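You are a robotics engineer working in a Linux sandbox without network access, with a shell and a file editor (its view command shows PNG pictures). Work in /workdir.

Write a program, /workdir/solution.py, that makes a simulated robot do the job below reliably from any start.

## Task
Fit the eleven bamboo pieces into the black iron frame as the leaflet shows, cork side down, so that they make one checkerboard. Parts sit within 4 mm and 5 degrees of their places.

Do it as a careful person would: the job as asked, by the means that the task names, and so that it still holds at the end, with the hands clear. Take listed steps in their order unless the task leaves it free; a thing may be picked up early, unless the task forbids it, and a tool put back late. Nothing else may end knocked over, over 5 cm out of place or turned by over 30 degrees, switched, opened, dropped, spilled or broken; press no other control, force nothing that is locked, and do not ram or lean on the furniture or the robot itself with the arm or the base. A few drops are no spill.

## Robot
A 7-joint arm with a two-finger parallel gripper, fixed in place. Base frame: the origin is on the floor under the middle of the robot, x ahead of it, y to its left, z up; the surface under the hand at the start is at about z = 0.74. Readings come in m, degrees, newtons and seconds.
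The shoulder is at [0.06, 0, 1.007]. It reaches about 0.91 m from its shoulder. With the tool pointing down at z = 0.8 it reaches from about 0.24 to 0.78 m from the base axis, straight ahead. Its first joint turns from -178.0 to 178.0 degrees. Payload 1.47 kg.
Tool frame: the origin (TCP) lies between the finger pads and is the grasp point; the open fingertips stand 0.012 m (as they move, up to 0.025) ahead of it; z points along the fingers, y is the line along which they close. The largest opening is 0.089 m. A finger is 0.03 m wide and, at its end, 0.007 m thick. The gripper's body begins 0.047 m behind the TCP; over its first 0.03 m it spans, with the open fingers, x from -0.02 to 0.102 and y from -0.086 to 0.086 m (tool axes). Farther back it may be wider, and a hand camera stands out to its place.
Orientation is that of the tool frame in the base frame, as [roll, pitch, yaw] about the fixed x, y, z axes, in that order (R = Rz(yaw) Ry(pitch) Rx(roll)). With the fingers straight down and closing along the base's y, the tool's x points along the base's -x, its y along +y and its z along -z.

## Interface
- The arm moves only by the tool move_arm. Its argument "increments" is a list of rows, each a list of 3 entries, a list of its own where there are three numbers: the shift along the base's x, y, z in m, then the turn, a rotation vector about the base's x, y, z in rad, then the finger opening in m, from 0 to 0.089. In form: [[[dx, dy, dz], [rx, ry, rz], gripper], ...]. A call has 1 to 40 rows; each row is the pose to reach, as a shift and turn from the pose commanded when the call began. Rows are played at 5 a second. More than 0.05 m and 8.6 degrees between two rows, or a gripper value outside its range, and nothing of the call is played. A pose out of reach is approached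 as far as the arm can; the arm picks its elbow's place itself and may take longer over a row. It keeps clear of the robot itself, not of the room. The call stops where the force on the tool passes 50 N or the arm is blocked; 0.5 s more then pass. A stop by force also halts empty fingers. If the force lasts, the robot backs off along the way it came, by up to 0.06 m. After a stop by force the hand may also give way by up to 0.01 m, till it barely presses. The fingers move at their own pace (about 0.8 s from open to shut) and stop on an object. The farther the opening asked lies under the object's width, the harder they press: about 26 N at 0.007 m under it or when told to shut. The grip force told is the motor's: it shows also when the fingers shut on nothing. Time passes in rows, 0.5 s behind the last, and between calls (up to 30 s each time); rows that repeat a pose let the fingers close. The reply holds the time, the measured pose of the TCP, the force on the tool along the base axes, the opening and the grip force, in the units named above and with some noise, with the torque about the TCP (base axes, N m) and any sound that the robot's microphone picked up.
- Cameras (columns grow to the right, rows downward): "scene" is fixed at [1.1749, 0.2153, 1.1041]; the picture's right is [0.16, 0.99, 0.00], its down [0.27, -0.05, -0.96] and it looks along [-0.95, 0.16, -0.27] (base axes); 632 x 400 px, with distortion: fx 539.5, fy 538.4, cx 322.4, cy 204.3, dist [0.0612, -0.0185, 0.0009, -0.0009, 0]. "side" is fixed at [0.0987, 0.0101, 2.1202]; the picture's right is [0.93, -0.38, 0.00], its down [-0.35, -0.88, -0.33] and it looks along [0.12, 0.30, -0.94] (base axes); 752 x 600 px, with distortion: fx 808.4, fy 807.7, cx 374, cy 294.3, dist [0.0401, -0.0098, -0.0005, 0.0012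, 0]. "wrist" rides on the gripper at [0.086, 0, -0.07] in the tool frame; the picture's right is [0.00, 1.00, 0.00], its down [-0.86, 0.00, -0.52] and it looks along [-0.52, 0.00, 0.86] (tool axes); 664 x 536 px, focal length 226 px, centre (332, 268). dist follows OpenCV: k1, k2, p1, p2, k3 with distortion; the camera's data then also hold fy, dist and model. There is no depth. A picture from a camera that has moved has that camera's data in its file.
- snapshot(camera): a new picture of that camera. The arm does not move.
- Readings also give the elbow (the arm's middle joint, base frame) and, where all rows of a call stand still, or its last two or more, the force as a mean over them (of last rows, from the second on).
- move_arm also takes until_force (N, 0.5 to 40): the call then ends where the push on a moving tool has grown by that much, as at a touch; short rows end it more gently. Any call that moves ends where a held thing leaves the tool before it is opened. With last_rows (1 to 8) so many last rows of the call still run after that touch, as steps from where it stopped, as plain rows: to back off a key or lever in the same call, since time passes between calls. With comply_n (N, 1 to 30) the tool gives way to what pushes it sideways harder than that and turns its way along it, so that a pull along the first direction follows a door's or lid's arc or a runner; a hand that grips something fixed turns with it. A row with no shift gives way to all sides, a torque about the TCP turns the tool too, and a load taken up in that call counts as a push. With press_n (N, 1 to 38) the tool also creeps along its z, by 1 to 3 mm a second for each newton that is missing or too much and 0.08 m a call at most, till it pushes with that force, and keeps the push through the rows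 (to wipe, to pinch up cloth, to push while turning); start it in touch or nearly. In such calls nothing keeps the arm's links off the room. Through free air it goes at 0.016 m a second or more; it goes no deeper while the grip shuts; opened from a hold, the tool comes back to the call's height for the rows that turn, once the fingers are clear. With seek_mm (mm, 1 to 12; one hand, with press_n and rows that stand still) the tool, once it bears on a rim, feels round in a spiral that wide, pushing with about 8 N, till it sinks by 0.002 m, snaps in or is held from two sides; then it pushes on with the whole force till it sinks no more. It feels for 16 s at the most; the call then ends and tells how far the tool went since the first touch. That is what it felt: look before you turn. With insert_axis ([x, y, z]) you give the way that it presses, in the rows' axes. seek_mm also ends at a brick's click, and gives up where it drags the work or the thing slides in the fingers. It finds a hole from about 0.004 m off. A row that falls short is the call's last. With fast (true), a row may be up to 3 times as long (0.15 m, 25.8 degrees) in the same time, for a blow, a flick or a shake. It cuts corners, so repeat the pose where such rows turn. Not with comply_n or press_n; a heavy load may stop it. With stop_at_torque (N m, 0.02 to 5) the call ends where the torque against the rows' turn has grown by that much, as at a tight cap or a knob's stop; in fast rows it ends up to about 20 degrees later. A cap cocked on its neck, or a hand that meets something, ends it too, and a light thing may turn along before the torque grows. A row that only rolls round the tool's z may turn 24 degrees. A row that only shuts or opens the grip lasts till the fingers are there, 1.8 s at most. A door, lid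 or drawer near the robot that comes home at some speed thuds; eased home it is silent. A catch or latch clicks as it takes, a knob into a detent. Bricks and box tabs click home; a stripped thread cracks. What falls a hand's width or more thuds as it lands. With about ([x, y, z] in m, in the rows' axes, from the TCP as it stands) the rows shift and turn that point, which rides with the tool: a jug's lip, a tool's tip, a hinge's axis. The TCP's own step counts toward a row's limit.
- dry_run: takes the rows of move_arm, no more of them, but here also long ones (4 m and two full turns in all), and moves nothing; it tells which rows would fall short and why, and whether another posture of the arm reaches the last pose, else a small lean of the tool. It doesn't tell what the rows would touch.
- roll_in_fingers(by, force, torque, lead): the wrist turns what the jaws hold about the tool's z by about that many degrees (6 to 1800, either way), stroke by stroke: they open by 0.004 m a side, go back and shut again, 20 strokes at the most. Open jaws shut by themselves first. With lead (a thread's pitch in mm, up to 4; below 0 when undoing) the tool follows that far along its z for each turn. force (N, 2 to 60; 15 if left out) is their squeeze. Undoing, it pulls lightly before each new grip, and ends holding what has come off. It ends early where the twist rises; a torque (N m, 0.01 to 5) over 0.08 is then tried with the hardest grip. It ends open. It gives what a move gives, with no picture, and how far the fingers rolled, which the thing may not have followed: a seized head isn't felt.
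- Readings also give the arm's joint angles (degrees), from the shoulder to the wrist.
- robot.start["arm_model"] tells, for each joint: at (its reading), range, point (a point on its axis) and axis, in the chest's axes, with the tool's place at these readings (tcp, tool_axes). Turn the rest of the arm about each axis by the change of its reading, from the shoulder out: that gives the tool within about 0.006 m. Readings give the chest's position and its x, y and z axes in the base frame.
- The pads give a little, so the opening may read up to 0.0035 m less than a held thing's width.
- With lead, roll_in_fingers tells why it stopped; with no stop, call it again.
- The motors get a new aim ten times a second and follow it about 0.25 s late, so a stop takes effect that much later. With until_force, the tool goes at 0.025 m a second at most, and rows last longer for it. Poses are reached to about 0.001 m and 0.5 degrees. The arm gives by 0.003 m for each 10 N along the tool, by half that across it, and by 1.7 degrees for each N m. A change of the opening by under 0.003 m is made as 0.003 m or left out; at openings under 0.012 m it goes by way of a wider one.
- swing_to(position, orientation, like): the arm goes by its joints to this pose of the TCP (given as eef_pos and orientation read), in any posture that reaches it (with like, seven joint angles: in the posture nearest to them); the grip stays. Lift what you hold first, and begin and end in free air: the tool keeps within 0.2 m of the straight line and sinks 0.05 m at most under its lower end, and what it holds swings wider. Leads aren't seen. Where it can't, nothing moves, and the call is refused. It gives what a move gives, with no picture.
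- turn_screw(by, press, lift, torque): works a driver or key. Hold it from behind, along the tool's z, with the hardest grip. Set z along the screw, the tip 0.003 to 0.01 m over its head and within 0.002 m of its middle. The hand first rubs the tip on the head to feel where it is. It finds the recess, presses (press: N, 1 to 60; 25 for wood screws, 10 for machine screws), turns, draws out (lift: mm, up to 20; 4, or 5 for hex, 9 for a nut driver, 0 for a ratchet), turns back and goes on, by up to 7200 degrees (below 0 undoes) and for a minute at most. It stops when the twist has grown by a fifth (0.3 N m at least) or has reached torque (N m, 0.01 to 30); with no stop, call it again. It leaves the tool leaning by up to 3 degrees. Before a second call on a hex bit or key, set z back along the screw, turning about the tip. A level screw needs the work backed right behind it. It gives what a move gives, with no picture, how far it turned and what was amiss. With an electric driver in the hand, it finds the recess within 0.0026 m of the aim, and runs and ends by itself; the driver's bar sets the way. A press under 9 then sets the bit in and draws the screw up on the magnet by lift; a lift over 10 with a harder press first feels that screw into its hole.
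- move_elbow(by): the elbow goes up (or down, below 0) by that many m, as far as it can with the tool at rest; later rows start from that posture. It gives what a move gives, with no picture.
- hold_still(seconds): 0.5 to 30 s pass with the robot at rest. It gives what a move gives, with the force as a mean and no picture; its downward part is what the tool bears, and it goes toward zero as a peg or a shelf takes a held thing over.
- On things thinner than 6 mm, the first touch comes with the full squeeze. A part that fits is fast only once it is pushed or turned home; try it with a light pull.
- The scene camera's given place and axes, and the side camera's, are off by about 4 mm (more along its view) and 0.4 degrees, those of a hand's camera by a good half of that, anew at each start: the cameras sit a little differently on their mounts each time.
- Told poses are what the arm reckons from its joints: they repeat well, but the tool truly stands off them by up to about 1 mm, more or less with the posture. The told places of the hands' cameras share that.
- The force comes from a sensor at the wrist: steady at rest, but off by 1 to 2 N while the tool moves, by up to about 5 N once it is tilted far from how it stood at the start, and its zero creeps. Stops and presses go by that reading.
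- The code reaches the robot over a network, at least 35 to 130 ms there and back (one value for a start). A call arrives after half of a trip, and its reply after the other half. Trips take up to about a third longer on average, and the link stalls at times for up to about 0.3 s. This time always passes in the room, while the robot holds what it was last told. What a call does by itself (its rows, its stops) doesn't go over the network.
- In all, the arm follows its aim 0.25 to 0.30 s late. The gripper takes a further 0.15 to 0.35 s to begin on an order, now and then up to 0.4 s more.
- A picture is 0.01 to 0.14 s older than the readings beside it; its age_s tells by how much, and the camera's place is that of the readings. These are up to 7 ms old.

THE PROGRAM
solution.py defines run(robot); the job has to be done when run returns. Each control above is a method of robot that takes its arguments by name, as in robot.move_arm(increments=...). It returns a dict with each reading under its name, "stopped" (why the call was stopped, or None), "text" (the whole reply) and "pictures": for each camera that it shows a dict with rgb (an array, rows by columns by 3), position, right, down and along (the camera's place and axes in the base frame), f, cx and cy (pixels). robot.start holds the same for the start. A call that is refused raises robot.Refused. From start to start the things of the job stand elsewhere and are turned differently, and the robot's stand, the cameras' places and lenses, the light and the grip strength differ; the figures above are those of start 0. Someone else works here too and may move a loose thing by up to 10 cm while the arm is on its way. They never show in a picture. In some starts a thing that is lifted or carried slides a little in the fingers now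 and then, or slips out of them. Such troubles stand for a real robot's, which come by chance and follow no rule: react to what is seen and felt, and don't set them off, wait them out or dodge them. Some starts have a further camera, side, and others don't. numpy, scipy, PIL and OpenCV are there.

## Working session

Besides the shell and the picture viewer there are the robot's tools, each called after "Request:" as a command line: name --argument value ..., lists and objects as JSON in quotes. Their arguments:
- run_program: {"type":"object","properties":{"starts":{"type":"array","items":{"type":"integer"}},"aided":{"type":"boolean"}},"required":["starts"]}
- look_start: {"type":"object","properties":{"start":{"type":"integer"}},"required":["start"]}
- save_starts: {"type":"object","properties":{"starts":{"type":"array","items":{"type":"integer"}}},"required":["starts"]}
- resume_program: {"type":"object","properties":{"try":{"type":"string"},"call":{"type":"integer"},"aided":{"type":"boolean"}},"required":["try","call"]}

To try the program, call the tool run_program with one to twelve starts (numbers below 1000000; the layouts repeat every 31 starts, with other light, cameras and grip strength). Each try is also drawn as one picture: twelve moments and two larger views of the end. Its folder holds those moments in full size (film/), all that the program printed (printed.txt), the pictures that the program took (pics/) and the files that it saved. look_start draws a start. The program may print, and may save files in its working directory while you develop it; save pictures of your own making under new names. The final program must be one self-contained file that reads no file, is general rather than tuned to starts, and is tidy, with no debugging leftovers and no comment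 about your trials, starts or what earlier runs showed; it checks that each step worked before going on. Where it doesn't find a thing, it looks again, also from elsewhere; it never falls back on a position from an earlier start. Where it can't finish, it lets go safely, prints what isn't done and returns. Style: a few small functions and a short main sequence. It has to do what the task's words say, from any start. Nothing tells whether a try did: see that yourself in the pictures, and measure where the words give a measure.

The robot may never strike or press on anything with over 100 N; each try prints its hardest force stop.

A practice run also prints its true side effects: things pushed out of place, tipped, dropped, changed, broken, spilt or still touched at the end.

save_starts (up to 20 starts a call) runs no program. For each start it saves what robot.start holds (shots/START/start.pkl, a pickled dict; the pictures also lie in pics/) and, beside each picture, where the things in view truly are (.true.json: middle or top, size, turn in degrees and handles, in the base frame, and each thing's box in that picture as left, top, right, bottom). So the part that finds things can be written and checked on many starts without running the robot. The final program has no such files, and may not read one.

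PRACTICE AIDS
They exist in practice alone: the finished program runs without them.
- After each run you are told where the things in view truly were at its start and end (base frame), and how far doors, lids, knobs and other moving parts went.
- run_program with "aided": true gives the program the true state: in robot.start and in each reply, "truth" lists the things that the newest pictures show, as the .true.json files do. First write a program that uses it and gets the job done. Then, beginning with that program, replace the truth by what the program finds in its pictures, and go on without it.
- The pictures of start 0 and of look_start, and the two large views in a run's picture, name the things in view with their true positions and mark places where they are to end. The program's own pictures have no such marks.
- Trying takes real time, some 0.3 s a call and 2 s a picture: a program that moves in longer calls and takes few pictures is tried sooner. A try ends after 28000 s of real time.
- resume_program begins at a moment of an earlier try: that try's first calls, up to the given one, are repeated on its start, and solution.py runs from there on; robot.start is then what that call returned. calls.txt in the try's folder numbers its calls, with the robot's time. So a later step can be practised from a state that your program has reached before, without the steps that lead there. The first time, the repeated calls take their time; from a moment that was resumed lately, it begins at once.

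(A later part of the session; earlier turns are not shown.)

View /workdir/runs/036_start1025/film.png

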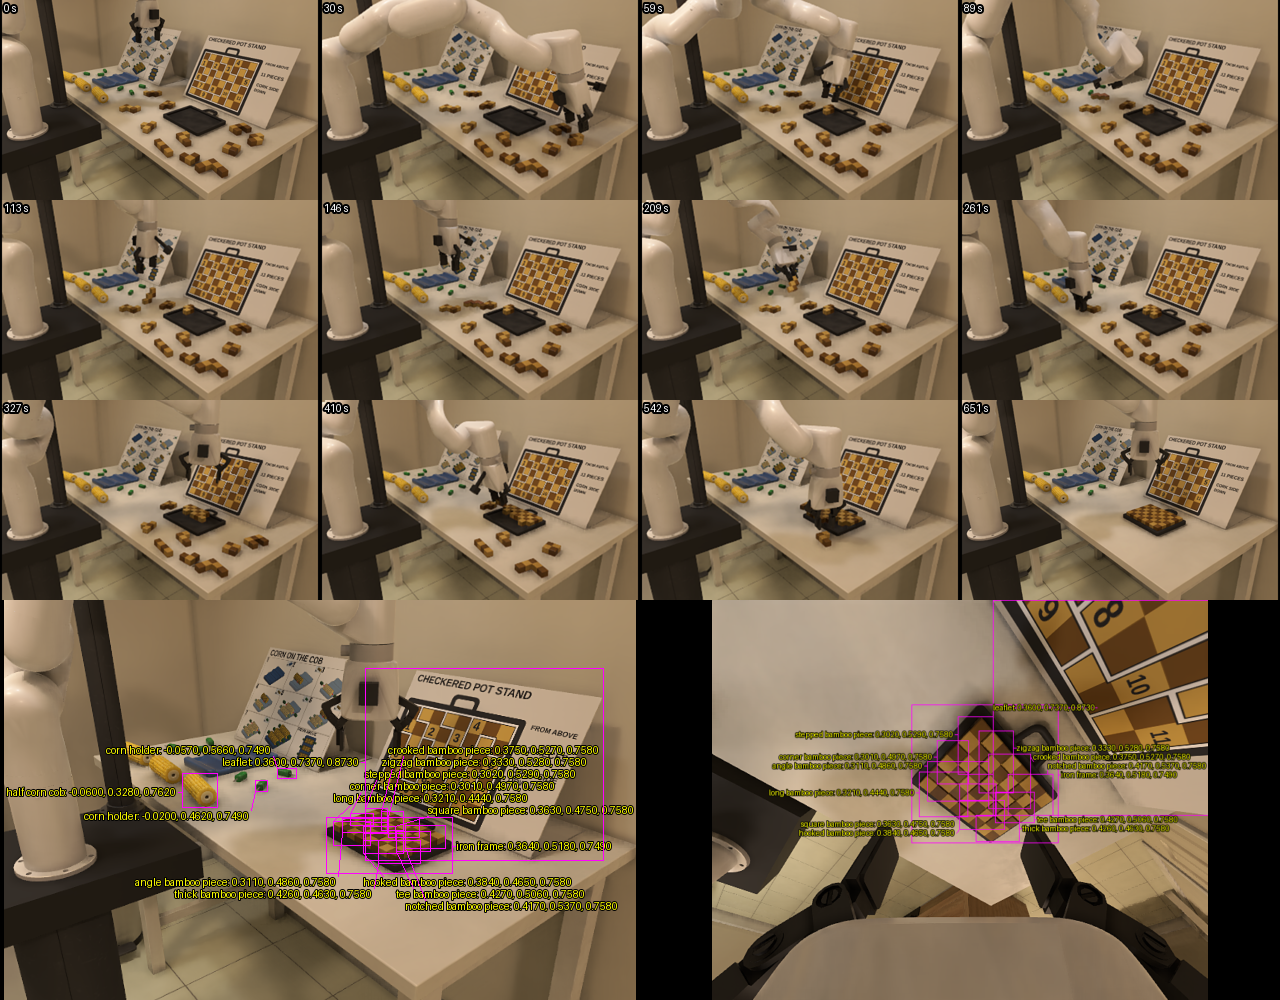

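```bash
cd /workdir; sed -n 420,900p solution.py
```

```text
def edge_equations(view, things, reach):
    """Offsets of the edges from the outlines, and how they change as things and camera move."""
    points, normals, owner, tone, chequered, trust = outline(view, things)
    if not len(points):
        return None
    pixels = view.project(points)
    offsets, clear = edge_offsets(view, pixels, normals, reach)
    pull = np.stack([((view.project(points + step) - pixels) * normals).sum(1) for step in np.eye(3) * 1e-5], 1) * 1e5
    rates = np.zeros((len(points), len(things) + 1, 6))
    for n, mover in enumerate(things + [view]):
        sense = np.array([-1 if mover is view else mover in (thing, thing.base) for thing in things])[owner, None]
        axes, origin = mover.pose[:3, :3], mover.pose[:3, 3]
        rates[:, n] = sense * np.c_[pull @ axes, np.cross(points - origin, pull) @ axes]
    brighter = peek(view.rgb, pixels - 3 * normals).sum(1) > peek(view.rgb, pixels + 3 * normals).sum(1)
    wooden = (peek(view.layers[WOOD], pixels - 2.5 * normals) > 0.3) & (~chequered | (brighter == (tone == LIGHT)))
    return rates, offsets, trust, clear, (wooden | (tone == IRON)) & (clear > 0.3)


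def edge_share(rates, weights, on_edge):
    """The share of a thing's edges that lie right, of all or of those that run one way; UNSEEN without any."""
    ways = abs(rates[:, 0]) > abs(rates[:, 1])
    hits, counts = (np.bincount(ways, weights * rates.any(1) * part, 2) for part in (on_edge, 1))
    return min((hits.sum() + 4 * UNSEEN) / (counts.sum() + 4), *(hits + 8) / (counts + 8))


def refine(views, play, camera_play=FIXED, reaches=WIDE):
    """Moves the things, within their play, till their outlines lie on the edges in the pictures.

    Returns for each thing the share of its edges that do so, with those of the things on it.
    """
    things = list(play)
    stiffness = np.concatenate([*play.values(), camera_play]) ** -2.0
    moved = np.zeros(len(stiffness))
    for reach in reaches:
        equations = [found for view in views if (found := edge_equations(view, things, reach))]
        if not equations:
            return dict.fromkeys(things, UNSEEN)
        by_thing, offsets, trust, clear, plausible = map(np.concatenate, zip(*equations))
        rates, step = by_thing.reshape(len(offsets), -1), np.zeros(len(stiffness))
        for scale in reach * np.array([1, 0.5, 0.3, 0.2]):
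            weights = trust * clear ** 2 / (1 + ((offsets - rates @ step) / scale) ** 2)
            step = np.linalg.solve((rates.T * weights) @ rates + np.diag(stiffness),
                                   rates.T @ (weights * offsets) - stiffness * moved)
        moved += step
        for thing, change in zip(things, step.reshape(-1, 6)):
            thing.place = thing.place @ rigid(change[:3], change[3:])
        for view in views:
            view.pose = view.pose @ rigid(step[-6:-3], step[-3:])
    on_edge = plausible & (abs(offsets - rates @ step) < 1.25)
    return {thing: edge_share(by_thing[:, n], trust, on_edge) for n, thing in enumerate(things)}


def on_its_face(thing, play):
    """The play of an upright thing, for one that may rest on another face."""
    return (play.reshape(2, 3) @ abs(resting_face(thing.pose)[:3, :3])).ravel()


def best_fit(views, thing, poses, plays, camera_play=FIXED):
    """Refines the thing from each of the poses, leaves it at the best fit, and returns that share."""
    fits = []
    for pose, reaches in product(poses, (WIDE, NARROW)):
        thing.put(pose, thing.base)
        fits.append((refine([copy(view) for view in views], plays, camera_play, reaches)[thing], thing.pose))
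    share, pose = max(fits, key=lambda fit: fit[0])
    thing.put(pose, thing.base)
    return share


def find_frame(views, frame, near, span, turn):
    pose, _ = match(views, frame, spun(near, turn), span, 5 * MM)
    return match(views, frame, spun(pose, 6 * DEG, 1.5 * DEG), 8 * MM, 2 * MM)[0]


def handle_side(views, frame):
    """The frame's pose or the opposite one, whichever has its handle on something dark."""
    def darkness(pose):
        points = apply(pose, np.array([corners.mean(0) for corners, _ in frame.blocks[1:]]))
        return sum(peek(view.layers[IRON] - view.layers[WOOD], view.project(points)).sum() for view in views)
    return max(frame.pose, frame.pose @ turned(UP, np.pi), key=darkness)


def wood_spots(views, middle, span, leaflet):
    """Places within reach where the pictures show a piece-sized patch of wood, other than printed."""
    grain = 4 * MM
    half = int(span / grain)
    layers = np.sum([view.from_above((*middle, TABLE + HEIGHT / 2), half, grain) for view in views], axis=0)
    wood = layers[WOOD] / np.maximum(layers[SEEN], 1)
    patch = cv2.GaussianBlur(wood, (0, 0), 0.018 / grain)
    peaks = (patch == cv2.dilate(patch, None, iterations=6)) & (patch > 0.25) & (cv2.blur(wood, (41, 41)) < 0.5)
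    spots = (np.argwhere(peaks)[:, ::-1] - half) * grain + middle
    printed = leaflet_distance(leaflet, np.c_[spots, np.full(len(spots), TABLE)]) < -0.01
    return spots[(norm(spots - SHOULDER[:2], axis=1) < REACH) & ~printed]


def find_pieces(views, pieces, spots):
    """Puts the pieces on the spots that suit them best, and returns those that got a place."""
    offers = []
    for spot in spots:
        def hindrance(view):
            return norm(view.pose[:2, 3] - spot) - view.shows((*spot, TABLE))
        clearest = sorted(views, key=hindrance)[:2]
        for piece in pieces:
            pose, share = match(clearest[:1], piece, spun(rigid((*spot, TABLE)), step=10 * DEG), 0.02, 2.5 * MM)
            if share > 0.42:
                offers.append((*match(clearest, piece, spun(pose, 6 * DEG, 3 * DEG), 5 * MM, 1.5 * MM), piece))
    found = []
    for pose, share, piece in sorted(offers, key=lambda offer: -offer[1]):
        middles = apply(pose, piece.boxes.mean(1))
        if share > 0.5 and piece not in found and all(other.distance(middles).min() > 0 for other in found):
            piece.put(pose)
            found.append(piece)
    return found


def fallen_poses(views, piece, spots, leaflet):
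    """The likeliest poses of a piece that may lie aslant, on any face or on top of other things."""
    offers = [match(views, piece, spun(piece.stood(face, spot, TABLE + up), step=12 * DEG), 0.035, 2.5 * MM)
              for face, spot, up in product([UPRIGHT, *FALLEN], spots, (0, 0.014, 0.028))
              if np.ptp(piece.corners(face)[:, 2]) + up < TALLEST]
    offers = [offer for offer in offers if leaflet_distance(leaflet, piece.corners(offer[0])).mean() > 0]
    steps = np.vstack([np.zeros(6), np.eye(6)[2:], -np.eye(6)[2:]]) * (0, 0, 0.03, 1, 1, 0.6)
    for pose, _ in sorted(offers, key=lambda offer: -offer[1])[:6]:
        for size in np.array([12, 12, 12, 8, 8, 8, 4, 4, 4]) * DEG:
            pose, share = match(views, piece, [nudged(pose, size * step) for step in steps], 8 * MM, 1.5 * MM)
        if share > 0.5:
            yield pose


def rolls(bar):
    """The straight piece's pose with each of its long faces for a top, the uppermost first."""
    axis = rigid(UP * HEIGHT / 2)
    poses = [bar.pose @ axis @ turned((1, 0, 0), quarter * np.pi / 2) @ inv(axis) for quarter in range(4)]
    return np.roll(poses, -np.argmax([pose[2, 2] for pose in poses]), axis=0)


def cork_pose(view, bar):
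    """The straight piece's true pose: on its side, a reddish strip of cork narrows its chequered face."""
    upright, cork_left, _, cork_right = rolls(bar)
    along, aside = bar.boxes.mean(1)[:, :1] + np.linspace(-7, 7, 9) * MM, np.arange(-12, 12.1, 0.25) * MM
    pixels = np.float32(view.project(apply(upright, np.dstack(np.meshgrid(along, aside, [HEIGHT])))))
    colours = cv2.remap(view.rgb, pixels, None, cv2.INTER_LINEAR).reshape(len(aside), 4, -1, 3).mean(2)
    steps = np.diff(colours[..., 1])
    chequered = np.median(steps / np.median(steps, axis=0), axis=1) > 0.5
    if chequered.sum() * 0.25 * MM > HEIGHT - 0.8 * CORK:
        return upright
    redness = (colours / np.median(colours[:, 0], axis=0) @ (1, -1, 0)).min(1)
    return cork_left if aside[redness.argmax()] > 0 else cork_right


def find_leaflet(views, middle):
    """Pose of the middle of the leaflet's foot, from the board that is printed on it."""
    grain, half, rim = 6 * MM, 85, 40
    slant = 0.027 + (5.5 - np.arange(6)) * LEAFLET_CELL
    across = (np.arange(8) - 5) * LEAFLET_CELL
    contrasts = [sum(layers[LIGHT] - layers[DARK] for layers in (
        view.from_above((*middle, TABLE + up * np.sin(LEAFLET_SLOPE)), half + rim, grain) for view in views))
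        for up in slant]
    contrasts = [cv2.GaussianBlur(contrast, (0, 0), 1.5) for contrast in contrasts]
    best, leaflet = 0, None
    for turn in spun(np.eye(4), step=2 * DEG):
        score = 0
        for row, column in product(range(6), range(8)):
            cell = apply(turn, np.array([across[column], slant[row] * np.cos(LEAFLET_SLOPE), 0]))
            x, y = np.round(cell[:2] / grain).astype(int) + rim
            score += contrasts[row][y:y + 2 * half + 1, x:x + 2 * half + 1] * (1 if (row + column) % 2 else -1)
        if score.max() > best:
            best, (row, column) = score.max(), np.unravel_index(score.argmax(), score.shape)
            leaflet = rigid((*(middle + (np.array([column, row]) - half) * grain), TABLE)) @ turn
    return leaflet if best > 20 else None


# ---------------------------------------------------------------- the arm

def hand_pose(position, yaw, lean=0.0, roll=0.0):
    """Fingers down, the camera on the side of yaw, the fingertips tilted toward that side by lean."""
    return rigid(position, Rotation.from_euler("ZXY", (yaw, np.pi + roll, lean)).as_rotvec())


def posture(pose):
    """The distance from shoulder to wrist, the wrist's bend and the hand's twist, for a pose."""
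    x, y, along = (pose[:3, 3] - SHOULDER) @ pose[:3, :3] - (0, 0, HAND_LENGTH)
    across = np.hypot(x, y) - WRIST_OFFSET
    stretch = np.hypot(across, along)
    cosine = (FOREARM ** 2 + stretch ** 2 - UPPER_ARM ** 2) / (2 * FOREARM * stretch)
    bend = np.arctan2(across, along) - np.arccos(np.clip(cosine, -1, 1)) - FOREARM_KINK
    return stretch, bend, -np.arctan2(y, x)


def to_polar(pose):
    """Radius, bearing, height, turn, lean and roll of the hand, about the arm's first axis."""
    yaw, roll, lean = Rotation.from_matrix(pose[:3, :3] * (1, -1, -1)).as_euler("ZXY")
    radius, bearing, twist = norm(pose[:2, 3] - SHOULDER[:2]), bearing_of(pose[:, 3]), posture(pose)[2]
    return np.array([radius, bearing, pose[2, 3], wrap(yaw - bearing + twist) - twist, -lean, roll])


def from_polar(radius, bearing, height, turn=0.0, lean=0.0, roll=0.0):
    x, y = SHOULDER[:2] + radius * np.array([np.cos(bearing), np.sin(bearing)])
    return hand_pose((x, y, height), bearing + turn, lean, roll)


def margins(pose, leaflet):
    """Room left for reach, wrist, leaflet, tilt and table: ample from 1 up, and none at 0."""
    stretch, bend, twist = posture(pose)
    corners = apply(pose, HAND_CORNERS)
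    clear = leaflet_distance(leaflet, corners).min()
    return np.array([(UPPER_ARM + FOREARM - 0.009 - stretch) / 0.02, (bend + 15 * DEG) / (30 * DEG),
                     (164 * DEG - abs(twist)) / (15 * DEG), (clear - 0.014) / 0.02,
                     (-pose[2, 2] - 0.45) / 0.1, (corners[:, 2].min() - TABLE - 0.025) / 0.01])


def clears_table(hand):
    return margins(hand, None)[-2:].min() > 0.2


def strain(pose, leaflet):
    """What a pose of the hand costs; other leaflets may stand in a row with this one."""
    left = margins(pose, leaflet)
    row = leaflet_distance(leaflet, apply(pose, HAND_CORNERS), half_width=1.0).min()
    return np.inf if left.min() < 0 else np.maximum(1 - left, 0).sum() + np.clip(1 - row / 0.03, 0, 3)


def route(start, end, leaflet):
    """Poses from start to end, round the arm's first axis, drawn back as far as the way needs it."""
    first, last = to_polar(start), to_polar(end)
    enough = min(0, margins(start, leaflet).min(), margins(end, leaflet).min()) - 0.2
    ways = []
    for limit in (1.0, 0.75, 0.7, 0.65, 0.6, 0.55, 0.5, 0.45, 0.4):
        corners = [first, np.r_[min(first[0], limit), first[1:]], np.r_[min(last[0], limit), last[1:]], last]
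        poses = []
        for a, b in zip(corners, corners[1:]):
            radius, bearing, height, turn, lean, roll = b - a
            count = max(norm((radius, bearing * max(a[0], b[0]), height)) / 0.035,
                        norm((bearing + turn, lean, roll)) / (7.5 * DEG))
            poses += [from_polar(*polar) for polar in np.linspace(a, b, int(np.ceil(count)) + 1)[1:]]
        ways.append((min([enough] + [margins(pose, leaflet).min() for pose in poses]), poses + [end]))
        if ways[-1][0] == enough:
            break
    return max(ways, key=lambda way: way[0])[1]


def backed_off(hand, by):
    """The pose from which the fingers come down along their pads' faces."""
    closing = hand[:3, 1]
    return rigid(by * (UP - closing * closing[2])) @ hand


class Arm:
    """The robot, with its last readings and the error of its hand camera's told place."""

    def __init__(self, robot):
        self.robot, self.state = robot, robot.start
        self.opening, self.mount_error = WIDEST, np.eye(4)

    @property
    def pose(self):
        turn = Rotation.from_euler("xyz", self.state["orientation"], degrees=True)
        return rigid(self.state["eef_pos"], turn.as_rotvec())

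    @property
    def holding(self):
        return self.state["grip_force"] > 8 and self.state["grip_width"] > self.opening + 4 * MM

    @property
    def twisted(self):
        return max(np.abs(self.state["joint angles"])[[2, 4]]) > 45

    def look(self):
        return View(self.robot.snapshot(camera="wrist")["pictures"]["wrist"], self)

    def play(self, changes, **options):
        """Plays rows of shift and turn, and tells whether they ran to their end."""
        rows = [[*np.round(change, 4).reshape(2, 3).tolist(), float(self.opening)] for change in changes]
        try:
            self.state = self.robot.move_arm(increments=rows, **options)
        except self.robot.Refused as refusal:
            raise Setback(refusal) from refusal
        return not self.state["stopped"]

    def follow(self, poses):
        for first in range(0, len(poses), 22):
            start, part = self.pose, poses[first:first + 22]
            if not self.play([difference(start, pose) for pose in part]):
                raise Setback(self.state["stopped"])
            if not close(self.pose, part[-1], 8 * MM, 4 * DEG):
                raise FellShort("the arm fell short")

    def shift(self, by, step, **options):
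        return self.play(np.linspace(0, (*by, 0, 0, 0), min(int(norm(by) / step), 38) + 2)[1:], **options)

    def rise(self, by):
        if not self.shift(UP * by, step=0.02):
            raise Setback(self.state["stopped"])

    def feel_toward(self, goal, force, step=2 * MM):
        """Goes straight toward a pose until a touch, and tells how much higher it has stayed."""
        self.shift(goal[:3, 3] - self.pose[:3, 3], step, until_force=force)
        return self.pose[2, 3] - goal[2, 3]

    def lower(self, by, force, step=2 * MM):
        return self.feel_toward(raised(self.pose, -by), force, step)

    def set_fingers(self, opening):
        self.opening = np.clip(opening, 0, WIDEST)
        self.play(np.zeros((3, 6)))
        return self.state["grip_width"]

    def settle(self, goal):
        """Homes in on a pose more finely than the arm's smallest step, by coming at it anew."""
        tolerance = np.array([0.22 * MM, 0.22 * MM, 1.5 * MM, 0.35 * DEG, 0.35 * DEG, 0.18 * DEG])
        jog = np.array([3 * MM, 3 * MM, 3 * MM, 1.5 * DEG, 1.5 * DEG, 1.5 * DEG])
        for attempt in range(10):
            error = difference(self.pose, goal)
            off = abs(error) > tolerance * (1 + attempt / 15)
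            if not off.any():
                return
            error = off * np.where(abs(error) > 4 * tolerance, error, error / 2)
            if not self.play([error + off * jog, error, error]):
                raise Setback(self.state["stopped"])

    def straighten(self):
        """Draws the hand up and back, and swings the arm into its upright posture."""
        radius, bearing = to_polar(self.pose)[:2]
        pose = from_polar(np.clip(radius, 0.4, 0.5), bearing, TABLE + LEAFLET_TOP + 0.07)
        self.shift(pose[:3, 3] - self.pose[:3, 3], step=0.03)
        angles = Rotation.from_matrix(pose[:3, :3]).as_euler("xyz", degrees=True)
        with suppress(self.robot.Refused):
            self.state = self.robot.move_elbow(by=0.3)
            self.state = self.robot.swing_to(position=pose[:3, 3].tolist(), orientation=angles.tolist(),
                                             like=[bearing / DEG, -5, 0, 120, 0, 70, 0])


# ---------------------------------------------------------------- choosing grips

# The hand's pose in the piece's axes, and how the piece is turned when put down, unless it goes to its slot.
Grip = namedtuple("Grip", "pose width cost outcome", defaults=[None])
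Plan = namedtuple("Plan", "cost grip approach opening", defaults=[None] * 3)


def pad_spans(lean, depth):
    """Along a leaning pad: where it comes near the piece's top, where it bears, and its lowest height."""
    x, z = np.meshgrid(np.linspace(-PAD / 2, PAD / 2, 31), np.linspace(-0.03, 0, 31))
    along, _, up = apply(hand_pose((0, 0, 0), 0, lean), np.c_[x.ravel(), 0 * x.ravel(), z.ravel()]).T
    spans = [along[up < up.min() + depth - below] for below in (-MM, 2.5 * MM)]
    near, bearing = (np.array([span.min(), span.max()]) for span in spans)
    return near + (-2.5 * MM, 2.5 * MM), bearing + (MM, -MM), up.min()


def walls(cells, near, bearing):
    """The outermost walls between the pads, and the stretch over which the pads face each other on them."""
    between = cells[(cells[:, 1, 0] > near[0]) & (cells[:, 0, 0] < near[1])]
    if not len(between):
        return None
    sides = between[:, 0, 1].min(), between[:, 1, 1].max()
    start, end = bearing
    for n, side in enumerate(sides):
        wall = between[abs(between[:, n, 1] - side) < MM][:, :, 0].clip(*bearing)
        wall = wall[wall[:, 1] > wall[:, 0] + MM]
        start, end = max(start, wall.min(initial=1)), min(end, wall.max(initial=-1))
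    return (*sides, start, end) if end - start > 6 * MM and sides[1] - sides[0] < WIDEST - 4 * MM else None


def grips(piece, face, lean, depth):
    """The best grips from above on each side of a piece that rests on a face."""
    near, bearing, lowest = pad_spans(lean, depth)
    for quarter in range(4):
        basis = inv(face) @ turned(UP, quarter * np.pi / 2)
        cells = np.sort(piece.boxes @ basis[:3, :3], axis=1)
        middle, top, options = cells.mean((0, 1)), cells[:, 1, 2].max(), []
        for x in np.arange(-0.06, 0.06, 1.5 * MM):
            if found := walls(cells[cells[:, 1, 2] > top - MM], near + x, bearing + x):
                left, right, start, end = found
                cost = (3 * max(1 - (end - start) / 0.018, 0) + abs((start + end) / 2 - middle[0]) / 0.02
                        + ((right - left) / 0.05) ** 2 + abs(lean) / (15 * DEG))
                tip = hand_pose((x, (left + right) / 2, top - depth - lowest), 0, lean)
                options.append((x, Grip(basis @ tip @ rigid(-UP * fingertip(right - left)), right - left, cost)))
        while options:
            best_x, best = min(options, key=lambda option: option[1].cost)
            options = [option for option in options if abs(option[0] - best_x) > 0.012]
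            yield best


def all_grips(piece, face):
    return [grip._replace(outcome=face) for lean in np.arange(-55, 56, 11) * DEG
            for grip in grips(piece, face, lean, 0.014) if clears_table(piece.stood(face, np.zeros(2)) @ grip.pose)]


def finger_points(pose, width, opening):
    """Points of the space that the fingers' ends sweep between a grip and an opening."""
    points = [(x, side * y, fingertip(width) - behind) for behind, thickness in FINGER_PROFILE
              for y in np.linspace(width / 2 + MM, opening / 2 + thickness, 3)
              for x, side in product(np.linspace(-0.017, 0.017, 4), (-1, 1))]
    return apply(pose, np.array(points))


def room(things, points):
    return min([thing.distance(points).min() for thing in things], default=1.0)


class Work:
    """The arm and all that is known about the things."""

    def __init__(self, robot):
        self.arm, self.frame, self.leaflet = Arm(robot), make_frame(), None
        self.pieces = [make_piece(mark) for mark in "123456789AB"]
        self.table_points, self.misses, self.pushed, self.staged, self.pressed = [], [], [], set(), set()
        self.bar = min(self.pieces, key=lambda piece: np.ptp(piece.boxes[..., 1]))
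        self.surveyed, self.board_in_doubt, self.cork_seen_at = False, False, np.eye(4)
        self.bearings = likely_bearings(self.arm, self.frame)

    @property
    def missing(self):
        return [piece for piece in self.pieces if piece.place is None]

    @property
    def waiting(self):
        return [piece for piece in self.pieces if piece.base is not self.frame]

    def pieces_on(self, base):
        return [piece for piece in self.pieces if piece.place is not None and piece.base is base]

    def things(self, but=None):
        return [thing for thing in [self.frame] + self.pieces if thing.place is not None and thing is not but]

    def slot(self, piece):
        return self.frame.pose @ piece.slot

    def travel(self, pose):
        self.arm.follow(route(self.arm.pose, pose, self.leaflet))

    def cost(self, hand):
        """What it costs to come down to a pose of the hand, more where that has gone wrong before."""
        misses = sum(close(hand, miss, 0.015, 20 * DEG) for miss in self.misses)
        return (strain(hand, self.leaflet) + strain(backed_off(hand, HOVER), self.leaflet)) / 2 + 2 * misses


def taking(work, piece, pose, grip, skew=0.0):
    """The plan for a grip on the piece lying at a pose; a skewed hand turns the piece as it shuts."""
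    tip = apply(grip.pose, np.array([0, 0, fingertip(grip.width)]))
    approach = rigid(tip, (0, 0, skew)) @ rigid(-tip) @ grip.pose
    hand = pose @ approach
    cost = grip.cost + work.cost(hand)
    if cost < np.inf and abs(hand[2, 1]) < 0.7:
        for extra, spare in enumerate((0.016, 0.008)):
            opening = min(grip.width + spare + 0.06 * abs(skew), WIDEST)
            points = finger_points(hand, grip.width, opening)
            if points[:, 2].min() > TABLE + MM and room(work.things(but=piece), points) > MM:
                if not skew or room([piece], finger_points(piece.pose @ approach, opening, opening)) > 3 * MM:
                    return Plan(cost + 2 * extra + 6 * abs(skew), grip, approach, opening)
    return Plan(np.inf)


def cheapest(plans):
    return min(plans, key=lambda plan: plan.cost, default=Plan(np.inf))


def release_height(work, piece, hand, width, margin):
    """How far above its place the hand has to let go, for the fingers to stay clear of all else."""
    points, others = finger_points(hand, width, width + RELEASE), work.things(but=piece)
    if room(others, points) > margin:
        return 0.0
    return next((up for up in np.arange(1, 17) * MM if room(others, points + (0, 0, up)) > margin), np.inf)


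def slot_grips(work, piece):
    """Grips with which the piece can be set into its slot, with the cost of that added."""
    for lean, depth in product(np.array([0, 8, 16, 24, 32, 40, -8, -16]) * DEG, (9 * MM, 12 * MM)):
        for grip in grips(piece, UPRIGHT, lean, depth):
            hand = work.slot(piece) @ grip.pose
            cost = work.cost(hand)
            if cost < np.inf and (drop := release_height(work, piece, hand, grip.width, 2 * MM)) < 0.0155:
                yield grip._replace(cost=grip.cost + cost + (drop - 2 * depth) / 0.006 + 3)


def letting_go(piece, grip, turn, spot):
    """The pose, turned so, in which a piece is let go: on a spot, or as near to it as the fingers allow."""
    pose = piece.stood(turn, spot)
    return raised(pose, max(TABLE + 1.5 * MM - finger_points(pose @ grip.pose, grip.width, WIDEST)[:, 2].min(), 0))


def tipping_grips(piece, face):
    """Grips with which a fallen piece can be tipped so far that it comes down nearer to upright."""
```

```bash
cd /workdir; sed -n 900,1380p solution.py
```

```text
    """Grips with which a fallen piece can be tipped so far that it comes down nearer to upright."""
    corners, weight = piece.corners(face), apply(face, piece.boxes.mean((0, 1)))
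    for grip, sense in product(all_grips(piece, face), (1, -1)):
        axis = sense * (face @ grip.pose)[:3, 1]
        balance = np.arctan2(((corners - weight) @ np.cross(axis, UP)).max(), weight[2] - corners[:, 2].min())
        landed = turned(axis, np.pi / 2) @ face
        if landed[2, 2] > face[2, 2] + 0.5 and (tall := np.ptp(piece.corners(landed)[:, 2])) < TALLEST:
            for angle in np.linspace(min(balance + 22 * DEG, 86 * DEG), np.pi / 2, 3):
                tipped = turned(axis, angle) @ face
                pose = letting_go(piece, grip, tipped, np.zeros(2))
                hand, drop = pose @ grip.pose, piece.corners(pose)[:, 2].min() - TABLE
                if clears_table(hand) and drop < 8 * MM:
                    cost = grip.cost + 3 * (2 - hand[2, 2] ** 2 - angle) + drop / (3 * MM) + (tall - HEIGHT) / 0.03
                    yield grip._replace(cost=cost, outcome=tipped)


def useful_grips(work, piece, face):
    usable = slot_grips(work, piece) if face is UPRIGHT else tipping_grips(piece, face)
    return sorted(usable, key=lambda grip: grip.cost)


def plan_shift(work, piece):
    """A grip that merely takes the piece away from where it lies."""
    return cheapest(taking(work, piece, piece.pose, grip, skew * DEG)
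                    for grip in all_grips(piece, resting_face(piece.pose)) for skew in (0, 12, -12, 24, -24))


def plan_move(work, piece):
    """The piece to take next and how: this one, toward its slot or aside, or else one that is in its way."""
    useful = useful_grips(work, piece, resting_face(piece.pose))
    direct = cheapest(taking(work, piece, piece.pose, grip) for grip in useful)
    if direct.grip and (piece in work.staged or direct.cost < max(useful[0].cost + 3, 6)):
        return piece, direct
    neighbours = sorted(work.pieces_on(None), key=lambda other: room([other], piece.corners(piece.pose)))
    for mover in [piece] + [other for other in neighbours if other is not piece][:1]:
        if useful and room([mover], piece.corners(piece.pose)) < 0.04 and (plan := plan_shift(work, mover)).grip:
            return mover, plan
    piece.lose()
    work.board_in_doubt = True
    raise Setback(f"no grip reaches {piece.name} and its slot")


def free_spots(work, piece):
    """Spots of bare table within easy reach; those that are near, roomy and far from the edges come first."""
    known = np.float32(work.table_points)
    hull, spots = cv2.convexHull(known), []
    for spot in product(*(np.arange(low, high, 0.02) for low, high in zip(known.min(0), known.max(0)))):
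        space = room(work.things(but=piece), np.array([(*spot, TABLE)]))
        inland = cv2.pointPolygonTest(hull, spot, True)
        if inland > 0.02 and space > 0.04 and 0.42 < norm(spot - SHOULDER[:2]) < 0.67:
            spots.append((norm(spot - piece.pose[:2, 3]) - 5 * min(space, 0.075) - 3 * min(inland, 0.07), spot))
    return [spot for _, spot in sorted(spots)]


def resting_place(work, piece, outcome):
    """The pose on bare table to which the held piece is best brought, to be taken from there again."""
    held = Grip(inv(piece.place), work.arm.state["grip_width"], 0)
    then, options = useful_grips(work, piece, resting_face(outcome))[:12], []
    for spot in free_spots(work, piece)[:40]:
        for pose in (letting_go(piece, held, turn, spot) for turn in spun(outcome, step=20 * DEG)[1:]):
            cost = taking(work, piece, pose, held).cost + norm(difference(piece.pose, pose)[3:])
            corners = piece.corners(pose)
            space = min(room(work.things(but=piece), corners), leaflet_distance(work.leaflet, corners).min() - 0.02)
            if cost < np.inf and space > 0.012:
                again = cheapest(taking(work, piece, pose, grip) for grip in then).cost
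                options.append((cost + min(again, 30), pose))
        if any(cost < 30 for cost, _ in options):
            break
    if not options:
        raise Setback(f"there is no room to put {piece.name} down")
    return min(options, key=lambda option: option[0])[1]


def way_in(work, piece):
    """The pose near its slot at which the piece has most room to come down between the others."""
    shares = np.array(list(product((0, 0.15, 0.85, 1), (0, 0.15, 0.85, 1), [0.5])))
    points = np.vstack([low + shares * (high - low) for low, high in piece.boxes])
    best = np.zeros(3)
    for step in (1, 1, 0.25):
        changes = best + step * np.array(list(product(range(-2, 3), range(-2, 3), (-1, 0, 1))))
        poses = [work.slot(piece) @ rigid((x * MM, y * MM, 0), (0, 0, turn * DEG)) for x, y, turn in changes]
        placed = np.array([apply(pose, points) for pose in poses])
        gaps = [other.distance(placed) for other in work.pieces_on(work.frame)]
        costs = sum(np.exp(-gap / (0.7 * MM)).sum(1) for gap in gaps) + changes ** 2 @ (0.1, 0.1, 0.6)
        best = changes[costs.argmin()]
    return poses[costs.argmin()]


def pushes(work, piece):
    """For each wall that stands out of the slot: a cost, where shut fingers fit beside it, and their way."""
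    for middle, quarter in product(piece.boxes.mean(1), range(4)):
        wall = rigid(middle, (0, 0, quarter * np.pi / 2)) @ rigid((PITCH / 2, 0, 0))
        outward = (piece.pose @ wall)[:3, 0]
        out = difference(work.slot(piece) @ wall, piece.pose @ wall)[:3] @ outward
        for aside, yaw, lean in product((0, -0.01, 0.01), (90, -90), (0, 12, 24)) if out > 2 * MM else ():
            tip = hand_pose((0.011, aside, 5 * MM + PAD / 2 * np.sin(lean * DEG)), yaw * DEG, lean * DEG)
            hand = piece.pose @ wall @ tip @ rigid(-UP * fingertip(0))
            if room(work.things(), finger_points(hand, 0, 0)) > MM and (cost := work.cost(hand)) < np.inf:
                yield cost + lean / 15 + (abs(aside) / 10 - out) / MM, piece, hand, -outward * (out + 4 * MM)


def plan_push(work):
    """The piece, hand pose and way for pushing a seated piece home, if one needs that."""
    options = [push for piece in work.pieces_on(work.frame) if work.pushed.count(piece) < 3
               for push in pushes(work, piece)]
    return min(options, key=lambda option: option[0])[1:] if options else None


def plan_cork_check(work):
    """How to look along the straight piece, if it is next or seated and has moved since its cork was seen."""
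    bar = work.bar
    if bar in work.waiting[1:] or bar.pose[2, 2] < -0.7 or close(work.cork_seen_at, bar.pose, 3 * MM, 5 * DEG):
        return None
    top = rolls(bar)[0]
    plan = cheapest(Plan(grip.cost + work.cost(top @ grip.pose), grip)
                    for grip in all_grips(bar, UPRIGHT) if grip.width < PITCH)
    return backed_off(top @ plan.grip.pose, HOVER) if plan.cost < np.inf else None


# ---------------------------------------------------------------- looking

def look_from(work, radius, bearing, height, turn=0, lean=0):
    work.arm.opening = WIDEST
    with suppress(FellShort):
        work.travel(from_polar(radius, bearing, height, turn * DEG, lean * DEG))
    return work.arm.look()


def backdrop(work):
    return dict.fromkeys(work.things(), FIXED)


def likely_bearings(arm, frame):
    """Where to look for the frame: where the first pictures show it, then to both sides of the hand."""
    views = [View(picture, arm if name == "wrist" else None) for name, picture in arm.state["pictures"].items()]
    pose, share = match(views, frame, spun(on_table(arm.pose), np.pi / 2), 0.65, 8 * MM)
    own, guess = bearing_of(arm.pose[:, 3]), bearing_of(pose[:, 3])
    first = [guess] if share > 0.45 and abs(guess - own) < 70 * DEG else []
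    return first + [own + aside * DEG for aside in (0, -35, 35, -70, 70)]


def spot_frame(work):
    """Finds the frame with the hand's camera, and returns the view that shows it best."""
    frame, sightings = work.frame, []
    work.arm.straighten()
    for bearing in work.bearings:
        view = look_from(work, 0.5, bearing, 1.02, lean=25)
        pose = find_frame([view], frame, on_table(view.pose), 0.35, np.pi)
        sightings.append((best_fit([view], frame, [pose], {frame: LYING}, MOUNT), pose, view))
        if sightings[-1][0] > CERTAIN:
            break
    share, pose, view = max(sightings, key=lambda sighting: sighting[0])
    if share < RIGHT:
        raise Setback("the frame is not to be seen")
    frame.put(pose)
    return view


def survey(work):
    """Finds frame, leaflet and pieces, and with them the true place of the hand's camera."""
    arm, frame = work.arm, work.frame
    views = [spot_frame(work)]
    middle = frame.pose[:2, 3]
    for radius, aside, turn, lean in ((0.56, -28, 0, 25), (0.5, -17, 90, 0), (0.5, 17, -90, 0), (0.56, 28, 0, 25)):
        views.append(look_from(work, radius, bearing_of(middle) + aside * DEG, 1.02, turn, lean))
    work.leaflet = find_leaflet(views, middle)
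    find_pieces(views, work.pieces, wood_spots(views, middle, 0.55, work.leaflet))
    shares = refine(views, dict.fromkeys(work.things(), LYING), MOUNT, (6, 5, 4, 3, 2, 1.5))
    for piece in work.pieces_on(None):
        if shares[piece] < RIGHT:
            piece.place = None
    arm.mount_error = inv(views[0].told) @ views[0].pose
    frame.put(handle_side(views, frame))
    take_stock(work, views, middle, 0.55)
    work.table_points, work.surveyed = [thing.pose[:2, 3] for thing in work.things()], True


def track_frame(work, views):
    """Measures the frame and the pieces in it, minding that it may have moved or cast a sharp shadow."""
    frame, before = work.frame, on_table(work.frame.pose)
    play = backdrop(work) | {frame: NEARBY}
    if best_fit(views, frame, [before], play) < CERTAIN:
        bare = [view.without(work.pieces_on(None) + work.pieces_on(work.arm)) for view in views]
        found = find_frame(bare, frame, before, 0.18, 60 * DEG)
        around = [found @ rigid((x * MM, y * MM, 0)) for x, y in product((-3, 0, 3), repeat=2)]
        if best_fit(views, frame, [before, *around], play) < RIGHT:
            frame.put(before)
            work.board_in_doubt = True
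            raise Setback("the frame is not where it was")
    refine(views, play | dict.fromkeys(work.pieces_on(frame), SEATED), reaches=NARROW)


def take_stock(work, views, middle, span):
    """Forgets loose pieces that have gone from their places, and looks for all that are missing."""
    def verify(pieces, least):
        shares = refine(views, backdrop(work) | {piece: on_its_face(piece, LYING) for piece in pieces})
        for piece in pieces:
            if shares[piece] < least:
                piece.lose()

    verify([piece for piece in work.pieces_on(None) if norm(piece.pose[:2, 3] - middle) < span], WRONG)
    if work.missing:
        bare = [view.without(work.things()) for view in views]
        verify(find_pieces(bare, work.missing, wood_spots(bare, middle, span, work.leaflet)), RIGHT)


def look_round(work, point):
    """Three pictures of a point on the table, from different sides."""
    radius, bearing = norm(point - SHOULDER[:2]), bearing_of(point)
    radius = np.clip(radius - 0.03, 0.36, 0.6)
    return [look_from(work, radius - 0.05 * (side == 0), bearing + 0.05 / radius * side, 0.92, 70 * side)
            for side in (-1, 0, 1)]


def accept_if_seated(work, piece):
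    """Counts a piece as seated if it lies flat on the frame's floor at its slot, and tells whether it does."""
    if piece.reversible and piece.pose[:3, 0] @ work.slot(piece)[:3, 0] < 0:
        piece.put(piece.pose @ turned(UP, np.pi), piece.base)
    off = abs(difference(work.slot(piece), piece.pose))
    seated = norm(off[:2]) < PITCH / 2 and off[2] < 2 * MM and norm(off[3:5]) < 2.5 * DEG and off[5] < 10 * DEG
    if seated:
        piece.put(piece.pose, work.frame)
        piece.place = rigid((*piece.place[:2, 3], FLOOR), (0, 0, heading(piece.place)))
    return seated


def find_fallen(work, views, piece, point):
    """Looks near a point for a piece in any pose, and takes it to lie flat if the pictures allow that."""
    bare = [view.without(work.things()) for view in views]
    spots = sorted(wood_spots(bare, point, 0.25, work.leaflet), key=lambda spot: norm(spot - point))[:2]
    poses, others = [work.slot(piece), *fallen_poses(bare, piece, [point, *spots], work.leaflet)], backdrop(work)
    share, pose = best_fit(views, piece, poses, others | {piece: FREE}), piece.pose
    flat_share = best_fit(views, piece, [piece.flattened(pose)], others | {piece: on_its_face(piece, LYING)})
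    if share - flat_share > (0.03 if room(others, piece.corners(pose)) < 0.012 else 0.2):
        piece.put(pose)
    return max(share, flat_share) > RIGHT


def search(work, piece):
    """Looks for a piece round the place where it was last, and then over the whole table."""
    middle = work.frame.pose[:2, 3]
    points = [] if piece.last_seen is None else [piece.last_seen[:2, 3]]
    points += [from_polar(0.6, bearing_of(middle) + aside * DEG, 0)[:2, 3] for aside in (0, -30, 30)]
    for point in points:
        views = look_round(work, point)
        take_stock(work, views, point, 0.25)
        if piece.place is not None or find_fallen(work, views, piece, point):
            accept_if_seated(work, piece)
            return
        piece.place = None
    raise Setback(f"{piece.name} is not to be seen")


def measure_piece(work, view, piece):
    """Measures a lying piece from close by, and tells whether it is still about where it was."""
    bare, before = view.without(work.things(but=piece)), piece.pose
    pose, _ = match([bare], piece, spun(before, 20 * DEG, 4 * DEG), 0.025, 1.5 * MM)
    play = on_its_face(piece, NEARBY) if close(before, piece.flattened(before), 2 * MM, DEG) else SETTLING
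    if best_fit([view], piece, [before, pose], backdrop(work) | {piece: play}) < RIGHT:
        work.misses.append(backed_off(work.arm.pose, -HOVER))
        piece.put(before)
        piece.lose()
        raise Setback(f"{piece.name} is not where it was")
    return close(before, piece.pose, 6 * MM, 5 * DEG)


def check_cork(work, lookout):
    """Finds out on which face the straight piece lies, as three of them look alike from afar."""
    bar, work.arm.opening = work.bar, 0.05
    work.travel(lookout)
    view = work.arm.look()
    if measure_piece(work, view, bar):
        bar.put(cork_pose(view, bar))
        accept_if_seated(work, bar)
        work.cork_seen_at = bar.pose


def measure_held(work, view, piece):
    """Between the pads a piece can slide, and turn about the line along which they close."""
    closing, before = abs(piece.place[1, :3]), piece.pose
    play = backdrop(work) | {piece: np.r_[3 * MM - 2 * MM * closing, 0.2 * DEG + 3 * DEG * closing]}
    if best_fit([view], piece, [before], play) < RIGHT or not close(before, piece.pose, 3 * MM, 3 * DEG):
        piece.put(before, work.arm)
        raise Setback(f"{piece.name} has slid in the fingers")


def check_seats(work, views, pieces):
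    """Makes sure that the pieces sit in their slots; those that do not have to be found anew."""
    track_frame(work, views)
    for piece in pieces:
        share = best_fit(views, piece, [piece.pose], backdrop(work) | {piece: SETTLING})
        if share < UNSEEN or not accept_if_seated(work, piece):
            piece.lose()
    if work.missing:
        raise Setback(f"{work.missing[0].name} does not sit in its slot")


def inspect(work):
    work.board_in_doubt = False
    check_seats(work, look_round(work, work.frame.pose[:2, 3]), work.pieces_on(work.frame))


# ---------------------------------------------------------------- the job

def lift(work, piece):
    work.arm.rise(max(TABLE + FLOOR + CARRY - piece.corners(piece.pose)[:, 2].min(), 0.015))


def take(work, piece, plan):
    arm, width = work.arm, plan.grip.width
    hand = piece.pose @ plan.approach
    work.misses.append(hand)
    arm.follow([backed_off(hand, 0.028), backed_off(hand, 0.02)])
    if arm.feel_toward(hand, force=5) > 2 * MM:
        raise Setback(f"the fingers met something at {piece.name}")
    if not -3 * MM < arm.set_fingers(width - 0.009) - width < 5 * MM:
        raise Setback(f"the fingers did not close on {piece.name}")
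    x, _, z = apply(inv(arm.pose), hand[:3, 3])
    piece.base, piece.place = arm, rigid((x, 0, z)) @ inv(plan.grip.pose)
    work.misses.pop()
    work.pressed.discard(piece)
    lift(work, piece)


def let_go(work, piece, pose, base=None):
    arm = work.arm
    arm.set_fingers(arm.state["grip_width"] + RELEASE)
    piece.put(pose, base)
    arm.rise(0.035)


def set_down(work, piece, outcome):
    """Puts the held piece on bare table; unless it is upright, it has to be found there anew."""
    goal = resting_place(work, piece, outcome)
    work.travel(raised(goal, FLOOR + CARRY) @ inv(piece.place))
    work.arm.lower(FLOOR + CARRY - 0.015, force=3, step=5 * MM)
    work.arm.lower(piece.corners(piece.pose)[:, 2].min() - TABLE + MM, force=3)
    let_go(work, piece, goal)
    work.staged.add(piece)
    if outcome is not UPRIGHT:
        piece.lose()


def hover_over_slot(work, piece):
    """Brings the held piece over its slot, and measures both."""
    for _ in range(4):
        hand = work.slot(piece) @ inv(piece.place)
        if margins(hand, work.leaflet).min() < -0.3:
            break
        work.travel(raised(hand, CARRY))
        view = work.arm.look()
        measure_held(work, view, piece)
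        track_frame(work, [view])
        if close(hand, work.slot(piece) @ inv(piece.place), 4 * MM, 4 * DEG):
            return
    raise Setback(f"this grip does not bring {piece.name} to its slot")


def insert(work, piece):
    """Lowers the piece where there is most room, draws it home sideways and lets it go."""
    arm = work.arm
    for _ in range(2):
        hover_over_slot(work, piece)
        entry, home = (pose @ inv(piece.place) for pose in (way_in(work, piece), work.slot(piece)))
        arm.settle(raised(entry, HEIGHT + 4 * MM))
        if arm.lower(arm.pose[2, 3] - home[2, 3] - ENGAGED, force=10, step=MM) < 1.3 * MM:
            change = difference(arm.pose, raised(home, ENGAGED))
            arm.play([change / 2, change, change])
            height = release_height(work, piece, home, arm.state["grip_width"], 0)
            work.board_in_doubt = arm.lower(max(ENGAGED - height, 0), force=6, step=1.5 * MM) > 1.5 * MM
            let_go(work, piece, work.slot(piece), work.frame)
            check_seats(work, [arm.look()], [piece])
            return
        lift(work, piece)
    work.misses.append(home)
    work.board_in_doubt = True
    raise Setback(f"{piece.name} did not go in")


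def press(work, piece):
    """Presses with shut fingers on the highest cell of a piece that stands proud of its slot."""
    top = max(apply(piece.pose, piece.boxes.mean(1) + UP * HEIGHT / 2), key=lambda point: point[2])
    hands = [hand_pose(top, yaw * DEG, lean * DEG) @ rigid(-UP * fingertip(0))
             for yaw, lean in product(range(0, 360, 30), (0, 12, 24))]
    work.arm.opening = 0
    work.travel(raised(min(hands, key=lambda hand: work.cost(hand) + 20 * hand[2, 2]), 0.03))
    work.arm.lower(top[2] - TABLE - FLOOR - HEIGHT + 0.033, force=12, step=MM)
    work.arm.rise(0.04)
    work.pressed.add(piece)
    piece.lose()


def push(work, piece, hand, way):
    """Pushes a piece along the frame's floor with shut fingers, if the frame is still where it was."""
    arm, frame_before = work.arm, work.frame.pose
    arm.opening = 0
    work.travel(raised(hand, HOVER))
    track_frame(work, [arm.look()])
    if close(frame_before, work.frame.pose, 1.5 * MM, DEG):
        work.pushed.append(piece)
        if arm.feel_toward(hand, force=5) < 2 * MM:
            arm.shift(way, step=MM, until_force=6)
            arm.shift(-way / norm(way) * 2 * MM, step=2 * MM)
        arm.rise(HOVER)
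        piece.lose()


def advance(work, piece):
    """Brings a loose piece one move nearer to sitting in its slot."""
    off = difference(work.slot(piece), piece.pose)
    if piece not in work.pressed and norm(off[:2]) < 3.5 * MM and off[2] < 0.015 and norm(off[3:]) < 15 * DEG:
        return press(work, piece)
    piece, plan = plan_move(work, piece)
    work.arm.opening = plan.opening
    work.travel(backed_off(piece.pose @ plan.approach, HOVER))
    if measure_piece(work, work.arm.look(), piece):
        take(work, piece, plan)
        if plan.grip.outcome is None:
            insert(work, piece)
        else:
            set_down(work, piece, plan.grip.outcome)


def recover(work):
    """After a setback: sets down what the hand holds, on bare table if it can, and lifts the hand clear."""
    arm = work.arm
    for piece in work.pieces_on(arm):
        if arm.holding:
            with suppress(Setback):
                lift(work, piece)
                set_down(work, piece, resting_face(piece.pose))
    if arm.holding:
        arm.lower(arm.pose[2, 3] - TABLE, force=4, step=3 * MM)
    for piece in work.pieces_on(arm):
        piece.lose()
    arm.set_fingers(arm.state["grip_width"] + RELEASE)
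    arm.shift(UP * max(TABLE + 0.1 - arm.pose[2, 3], 0), step=0.02)


def next_step(work):
    """Does the next thing that is to be done, and tells whether the board is complete."""
    waiting = work.waiting
    if work.arm.twisted:
        work.arm.straighten()
    if not work.surveyed:
        survey(work)
    elif work.missing:
        search(work, work.missing[0])
    elif (lookout := plan_cork_check(work)) is not None:
        check_cork(work, lookout)
    elif work.board_in_doubt or not waiting:
        inspect(work)
        return not waiting
    elif plan := plan_push(work):
        push(work, *plan)
    else:
        advance(work, waiting[0])
    return False


def run(robot):
    work, trouble, fewest, steps_since_progress = Work(robot), "no progress", 11, 0
    while steps_since_progress < PATIENCE:
        try:
            if next_step(work):
                print("All eleven pieces sit in the frame.")
                return
        except Setback as setback:
            trouble = setback
            recover(work)
        steps_since_progress = 0 if len(work.waiting) < fewest else steps_since_progress + 1
        fewest = min(fewest, len(work.waiting))
    undone = ", ".join(piece.name for piece in work.waiting) or "the last check"
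    print(f"Not done: {undone}. Last setback: {trouble}.")
```

```bash
cd /workdir; ls runs/036_start1025/pics | head -80 | tr '\n' ' '; echo; sed -n 30,140p runs/036_start1025/calls.txt | awk '{printf "%s@%s:%s  ", $1,$2,substr($4,1,4)}'; cat dev/grid.py
```

```text
000_scene.json 000_scene.png 000_side.json 000_side.png 000_wrist.json 000_wrist.png 006_wrist.json 006_wrist.png 008_wrist.json 008_wrist.png 011_wrist.json 011_wrist.png 013_wrist.json 013_wrist.png 016_wrist.json 016_wrist.png 019_wrist.json 019_wrist.png 028_wrist.json 028_wrist.png 042_wrist.json 042_wrist.png 044_wrist.json 044_wrist.png 055_wrist.json 055_wrist.png 058_wrist.json 058_wrist.png 060_wrist.json 060_wrist.png 063_wrist.json 063_wrist.png 079_wrist.json 079_wrist.png 081_wrist.json 081_wrist.png 084_wrist.json 084_wrist.png 088_wrist.json 088_wrist.png 098_wrist.json 098_wrist.png 101_wrist.json 101_wrist.png 103_wrist.json 103_wrist.png 106_wrist.json 106_wrist.png 120_wrist.json 120_wrist.png 122_wrist.json 122_wrist.png 124_wrist.json 124_wrist.png 128_wrist.json 128_wrist.png 140_wrist.json 140_wrist.png 143_wrist.json 143_wrist.png 145_wrist.json 145_wrist.png 147_wrist.json 147_wrist.png 154_wrist.json 154_wrist.png 163_wrist.json 163_wrist.png 165_wrist.json 165_wrist.png 172_wrist.json 172_wrist.png 186_wrist.json 186_wrist.png 188_wrist.json 188_wrist.png 197_wrist.json 197_wrist.png 205_wrist.json 205_wrist.png 
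30@56.5:move  31@58.1:move  32@59.1:move  33@59.2:snap  34@64.0:move  35@64.1:snap  36@65.2:move  37@67.8:move  38@69.7:move  39@70.9:move  40@71.6:move  41@73.2:move  42@74.1:move  43@75.7:move  44@75.8:snap  45@78.9:move  46@79.0:snap  47@82.0:move  48@82.1:snap  49@89.3:move  50@89.4:snap  51@90.5:move  52@93.4:move  53@95.0:move  54@96.2:move  55@100.0:move  56@102.3:move  57@105.2:move  58@106.8:move  59@107.9:move  60@112.9:move  61@114.1:move  62@114.2:snap  63@117.3:move  64@117.4:snap  65@120.5:move  66@120.6:snap  67@129.6:move  68@130.4:move  69@130.5:snap  70@131.8:move  71@134.4:move  72@136.0:move  73@137.2:move  74@139.5:move  75@140.9:move  76@141.7:move  77@143.3:move  78@143.4:snap  79@146.5:move  80@146.6:snap  81@149.6:move  82@149.7:snap  83@157.2:move  84@157.3:snap  85@158.5:move  86@161.4:move  87@163.7:move  88@164.9:move  89@168.9:move  90@171.1:move  91@173.3:move  92@174.9:move  93@175.9:move  94@181.1:move  95@182.3:move  96@182.4:snap  97@185.4:move  98@185.5:snap  99@188.6:move  100@188.7:snap  101@197.8:move  102@198.6:move  103@198.7:snap  104@199.9:move  105@202.6:move  106@204.2:move  107@205.4:move  108@208.7:move  109@210.9:move  110@213.1:move  111@214.7:move  112@215.7:move  113@217.8:move  114@217.8:snap  115@220.9:move  116@221.0:snap  117@224.1:move  118@224.2:snap  119@228.7:move  120@228.8:snap  121@230.1:move  122@232.7:move  123@234.3:move  124@235.5:move  125@238.1:move  126@238.2:snap  127@239.8:move  128@241.1:move  129@243.7:move  130@244.9:move  131@247.3:move  132@248.9:move  133@249.9:move  134@250.0:snap  135@255.1:move  136@255.2:snap  137@256.5:move  138@259.1:move  139@260.7:move  140@261.9:move  import sys,cv2,numpy as np
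out=sys.argv[1]; nc=int(sys.argv[2]); sc=float(sys.argv[3])
ims=[]
for f in sys.argv[4:]:
    im=cv2.imread(f); im=cv2.resize(im,None,fx=sc,fy=sc,interpolation=cv2.INTER_AREA if sc<1 else cv2.INTER_CUBIC)
    cv2.putText(im,f.split('/')[-1],(5,20),0,0.6,(0,0,255),2); ims.append(im)
H=max(i.shape[0] for i in ims);W=max(i.shape[1] for i in ims)
ims=[cv2.copyMakeBorder(i,0,H-i.shape[0],0,W-i.shape[1],0) for i in ims]
while len(ims)%nc: ims.append(np.zeros_like(ims[0]))
cv2.imwrite(out,np.vstack([np.hstack(ims[k:k+nc]) for k in range(0,len(ims),nc)]))
```

```bash
cd /workdir/runs/036_start1025/pics; python /workdir/dev/grid.py /workdir/dev/g.png 4 0.55 044_wrist.png 055_wrist.png 058_wrist.png 060_wrist.png 063_wrist.png 079_wrist.png 081_wrist.png 084_wrist.png 088_wrist.png 098_wrist.png 101_wrist.png 103_wrist.png 106_wrist.png 120_wrist.png 122_wrist.png 124_wrist.png
```

```text
(no output)
```

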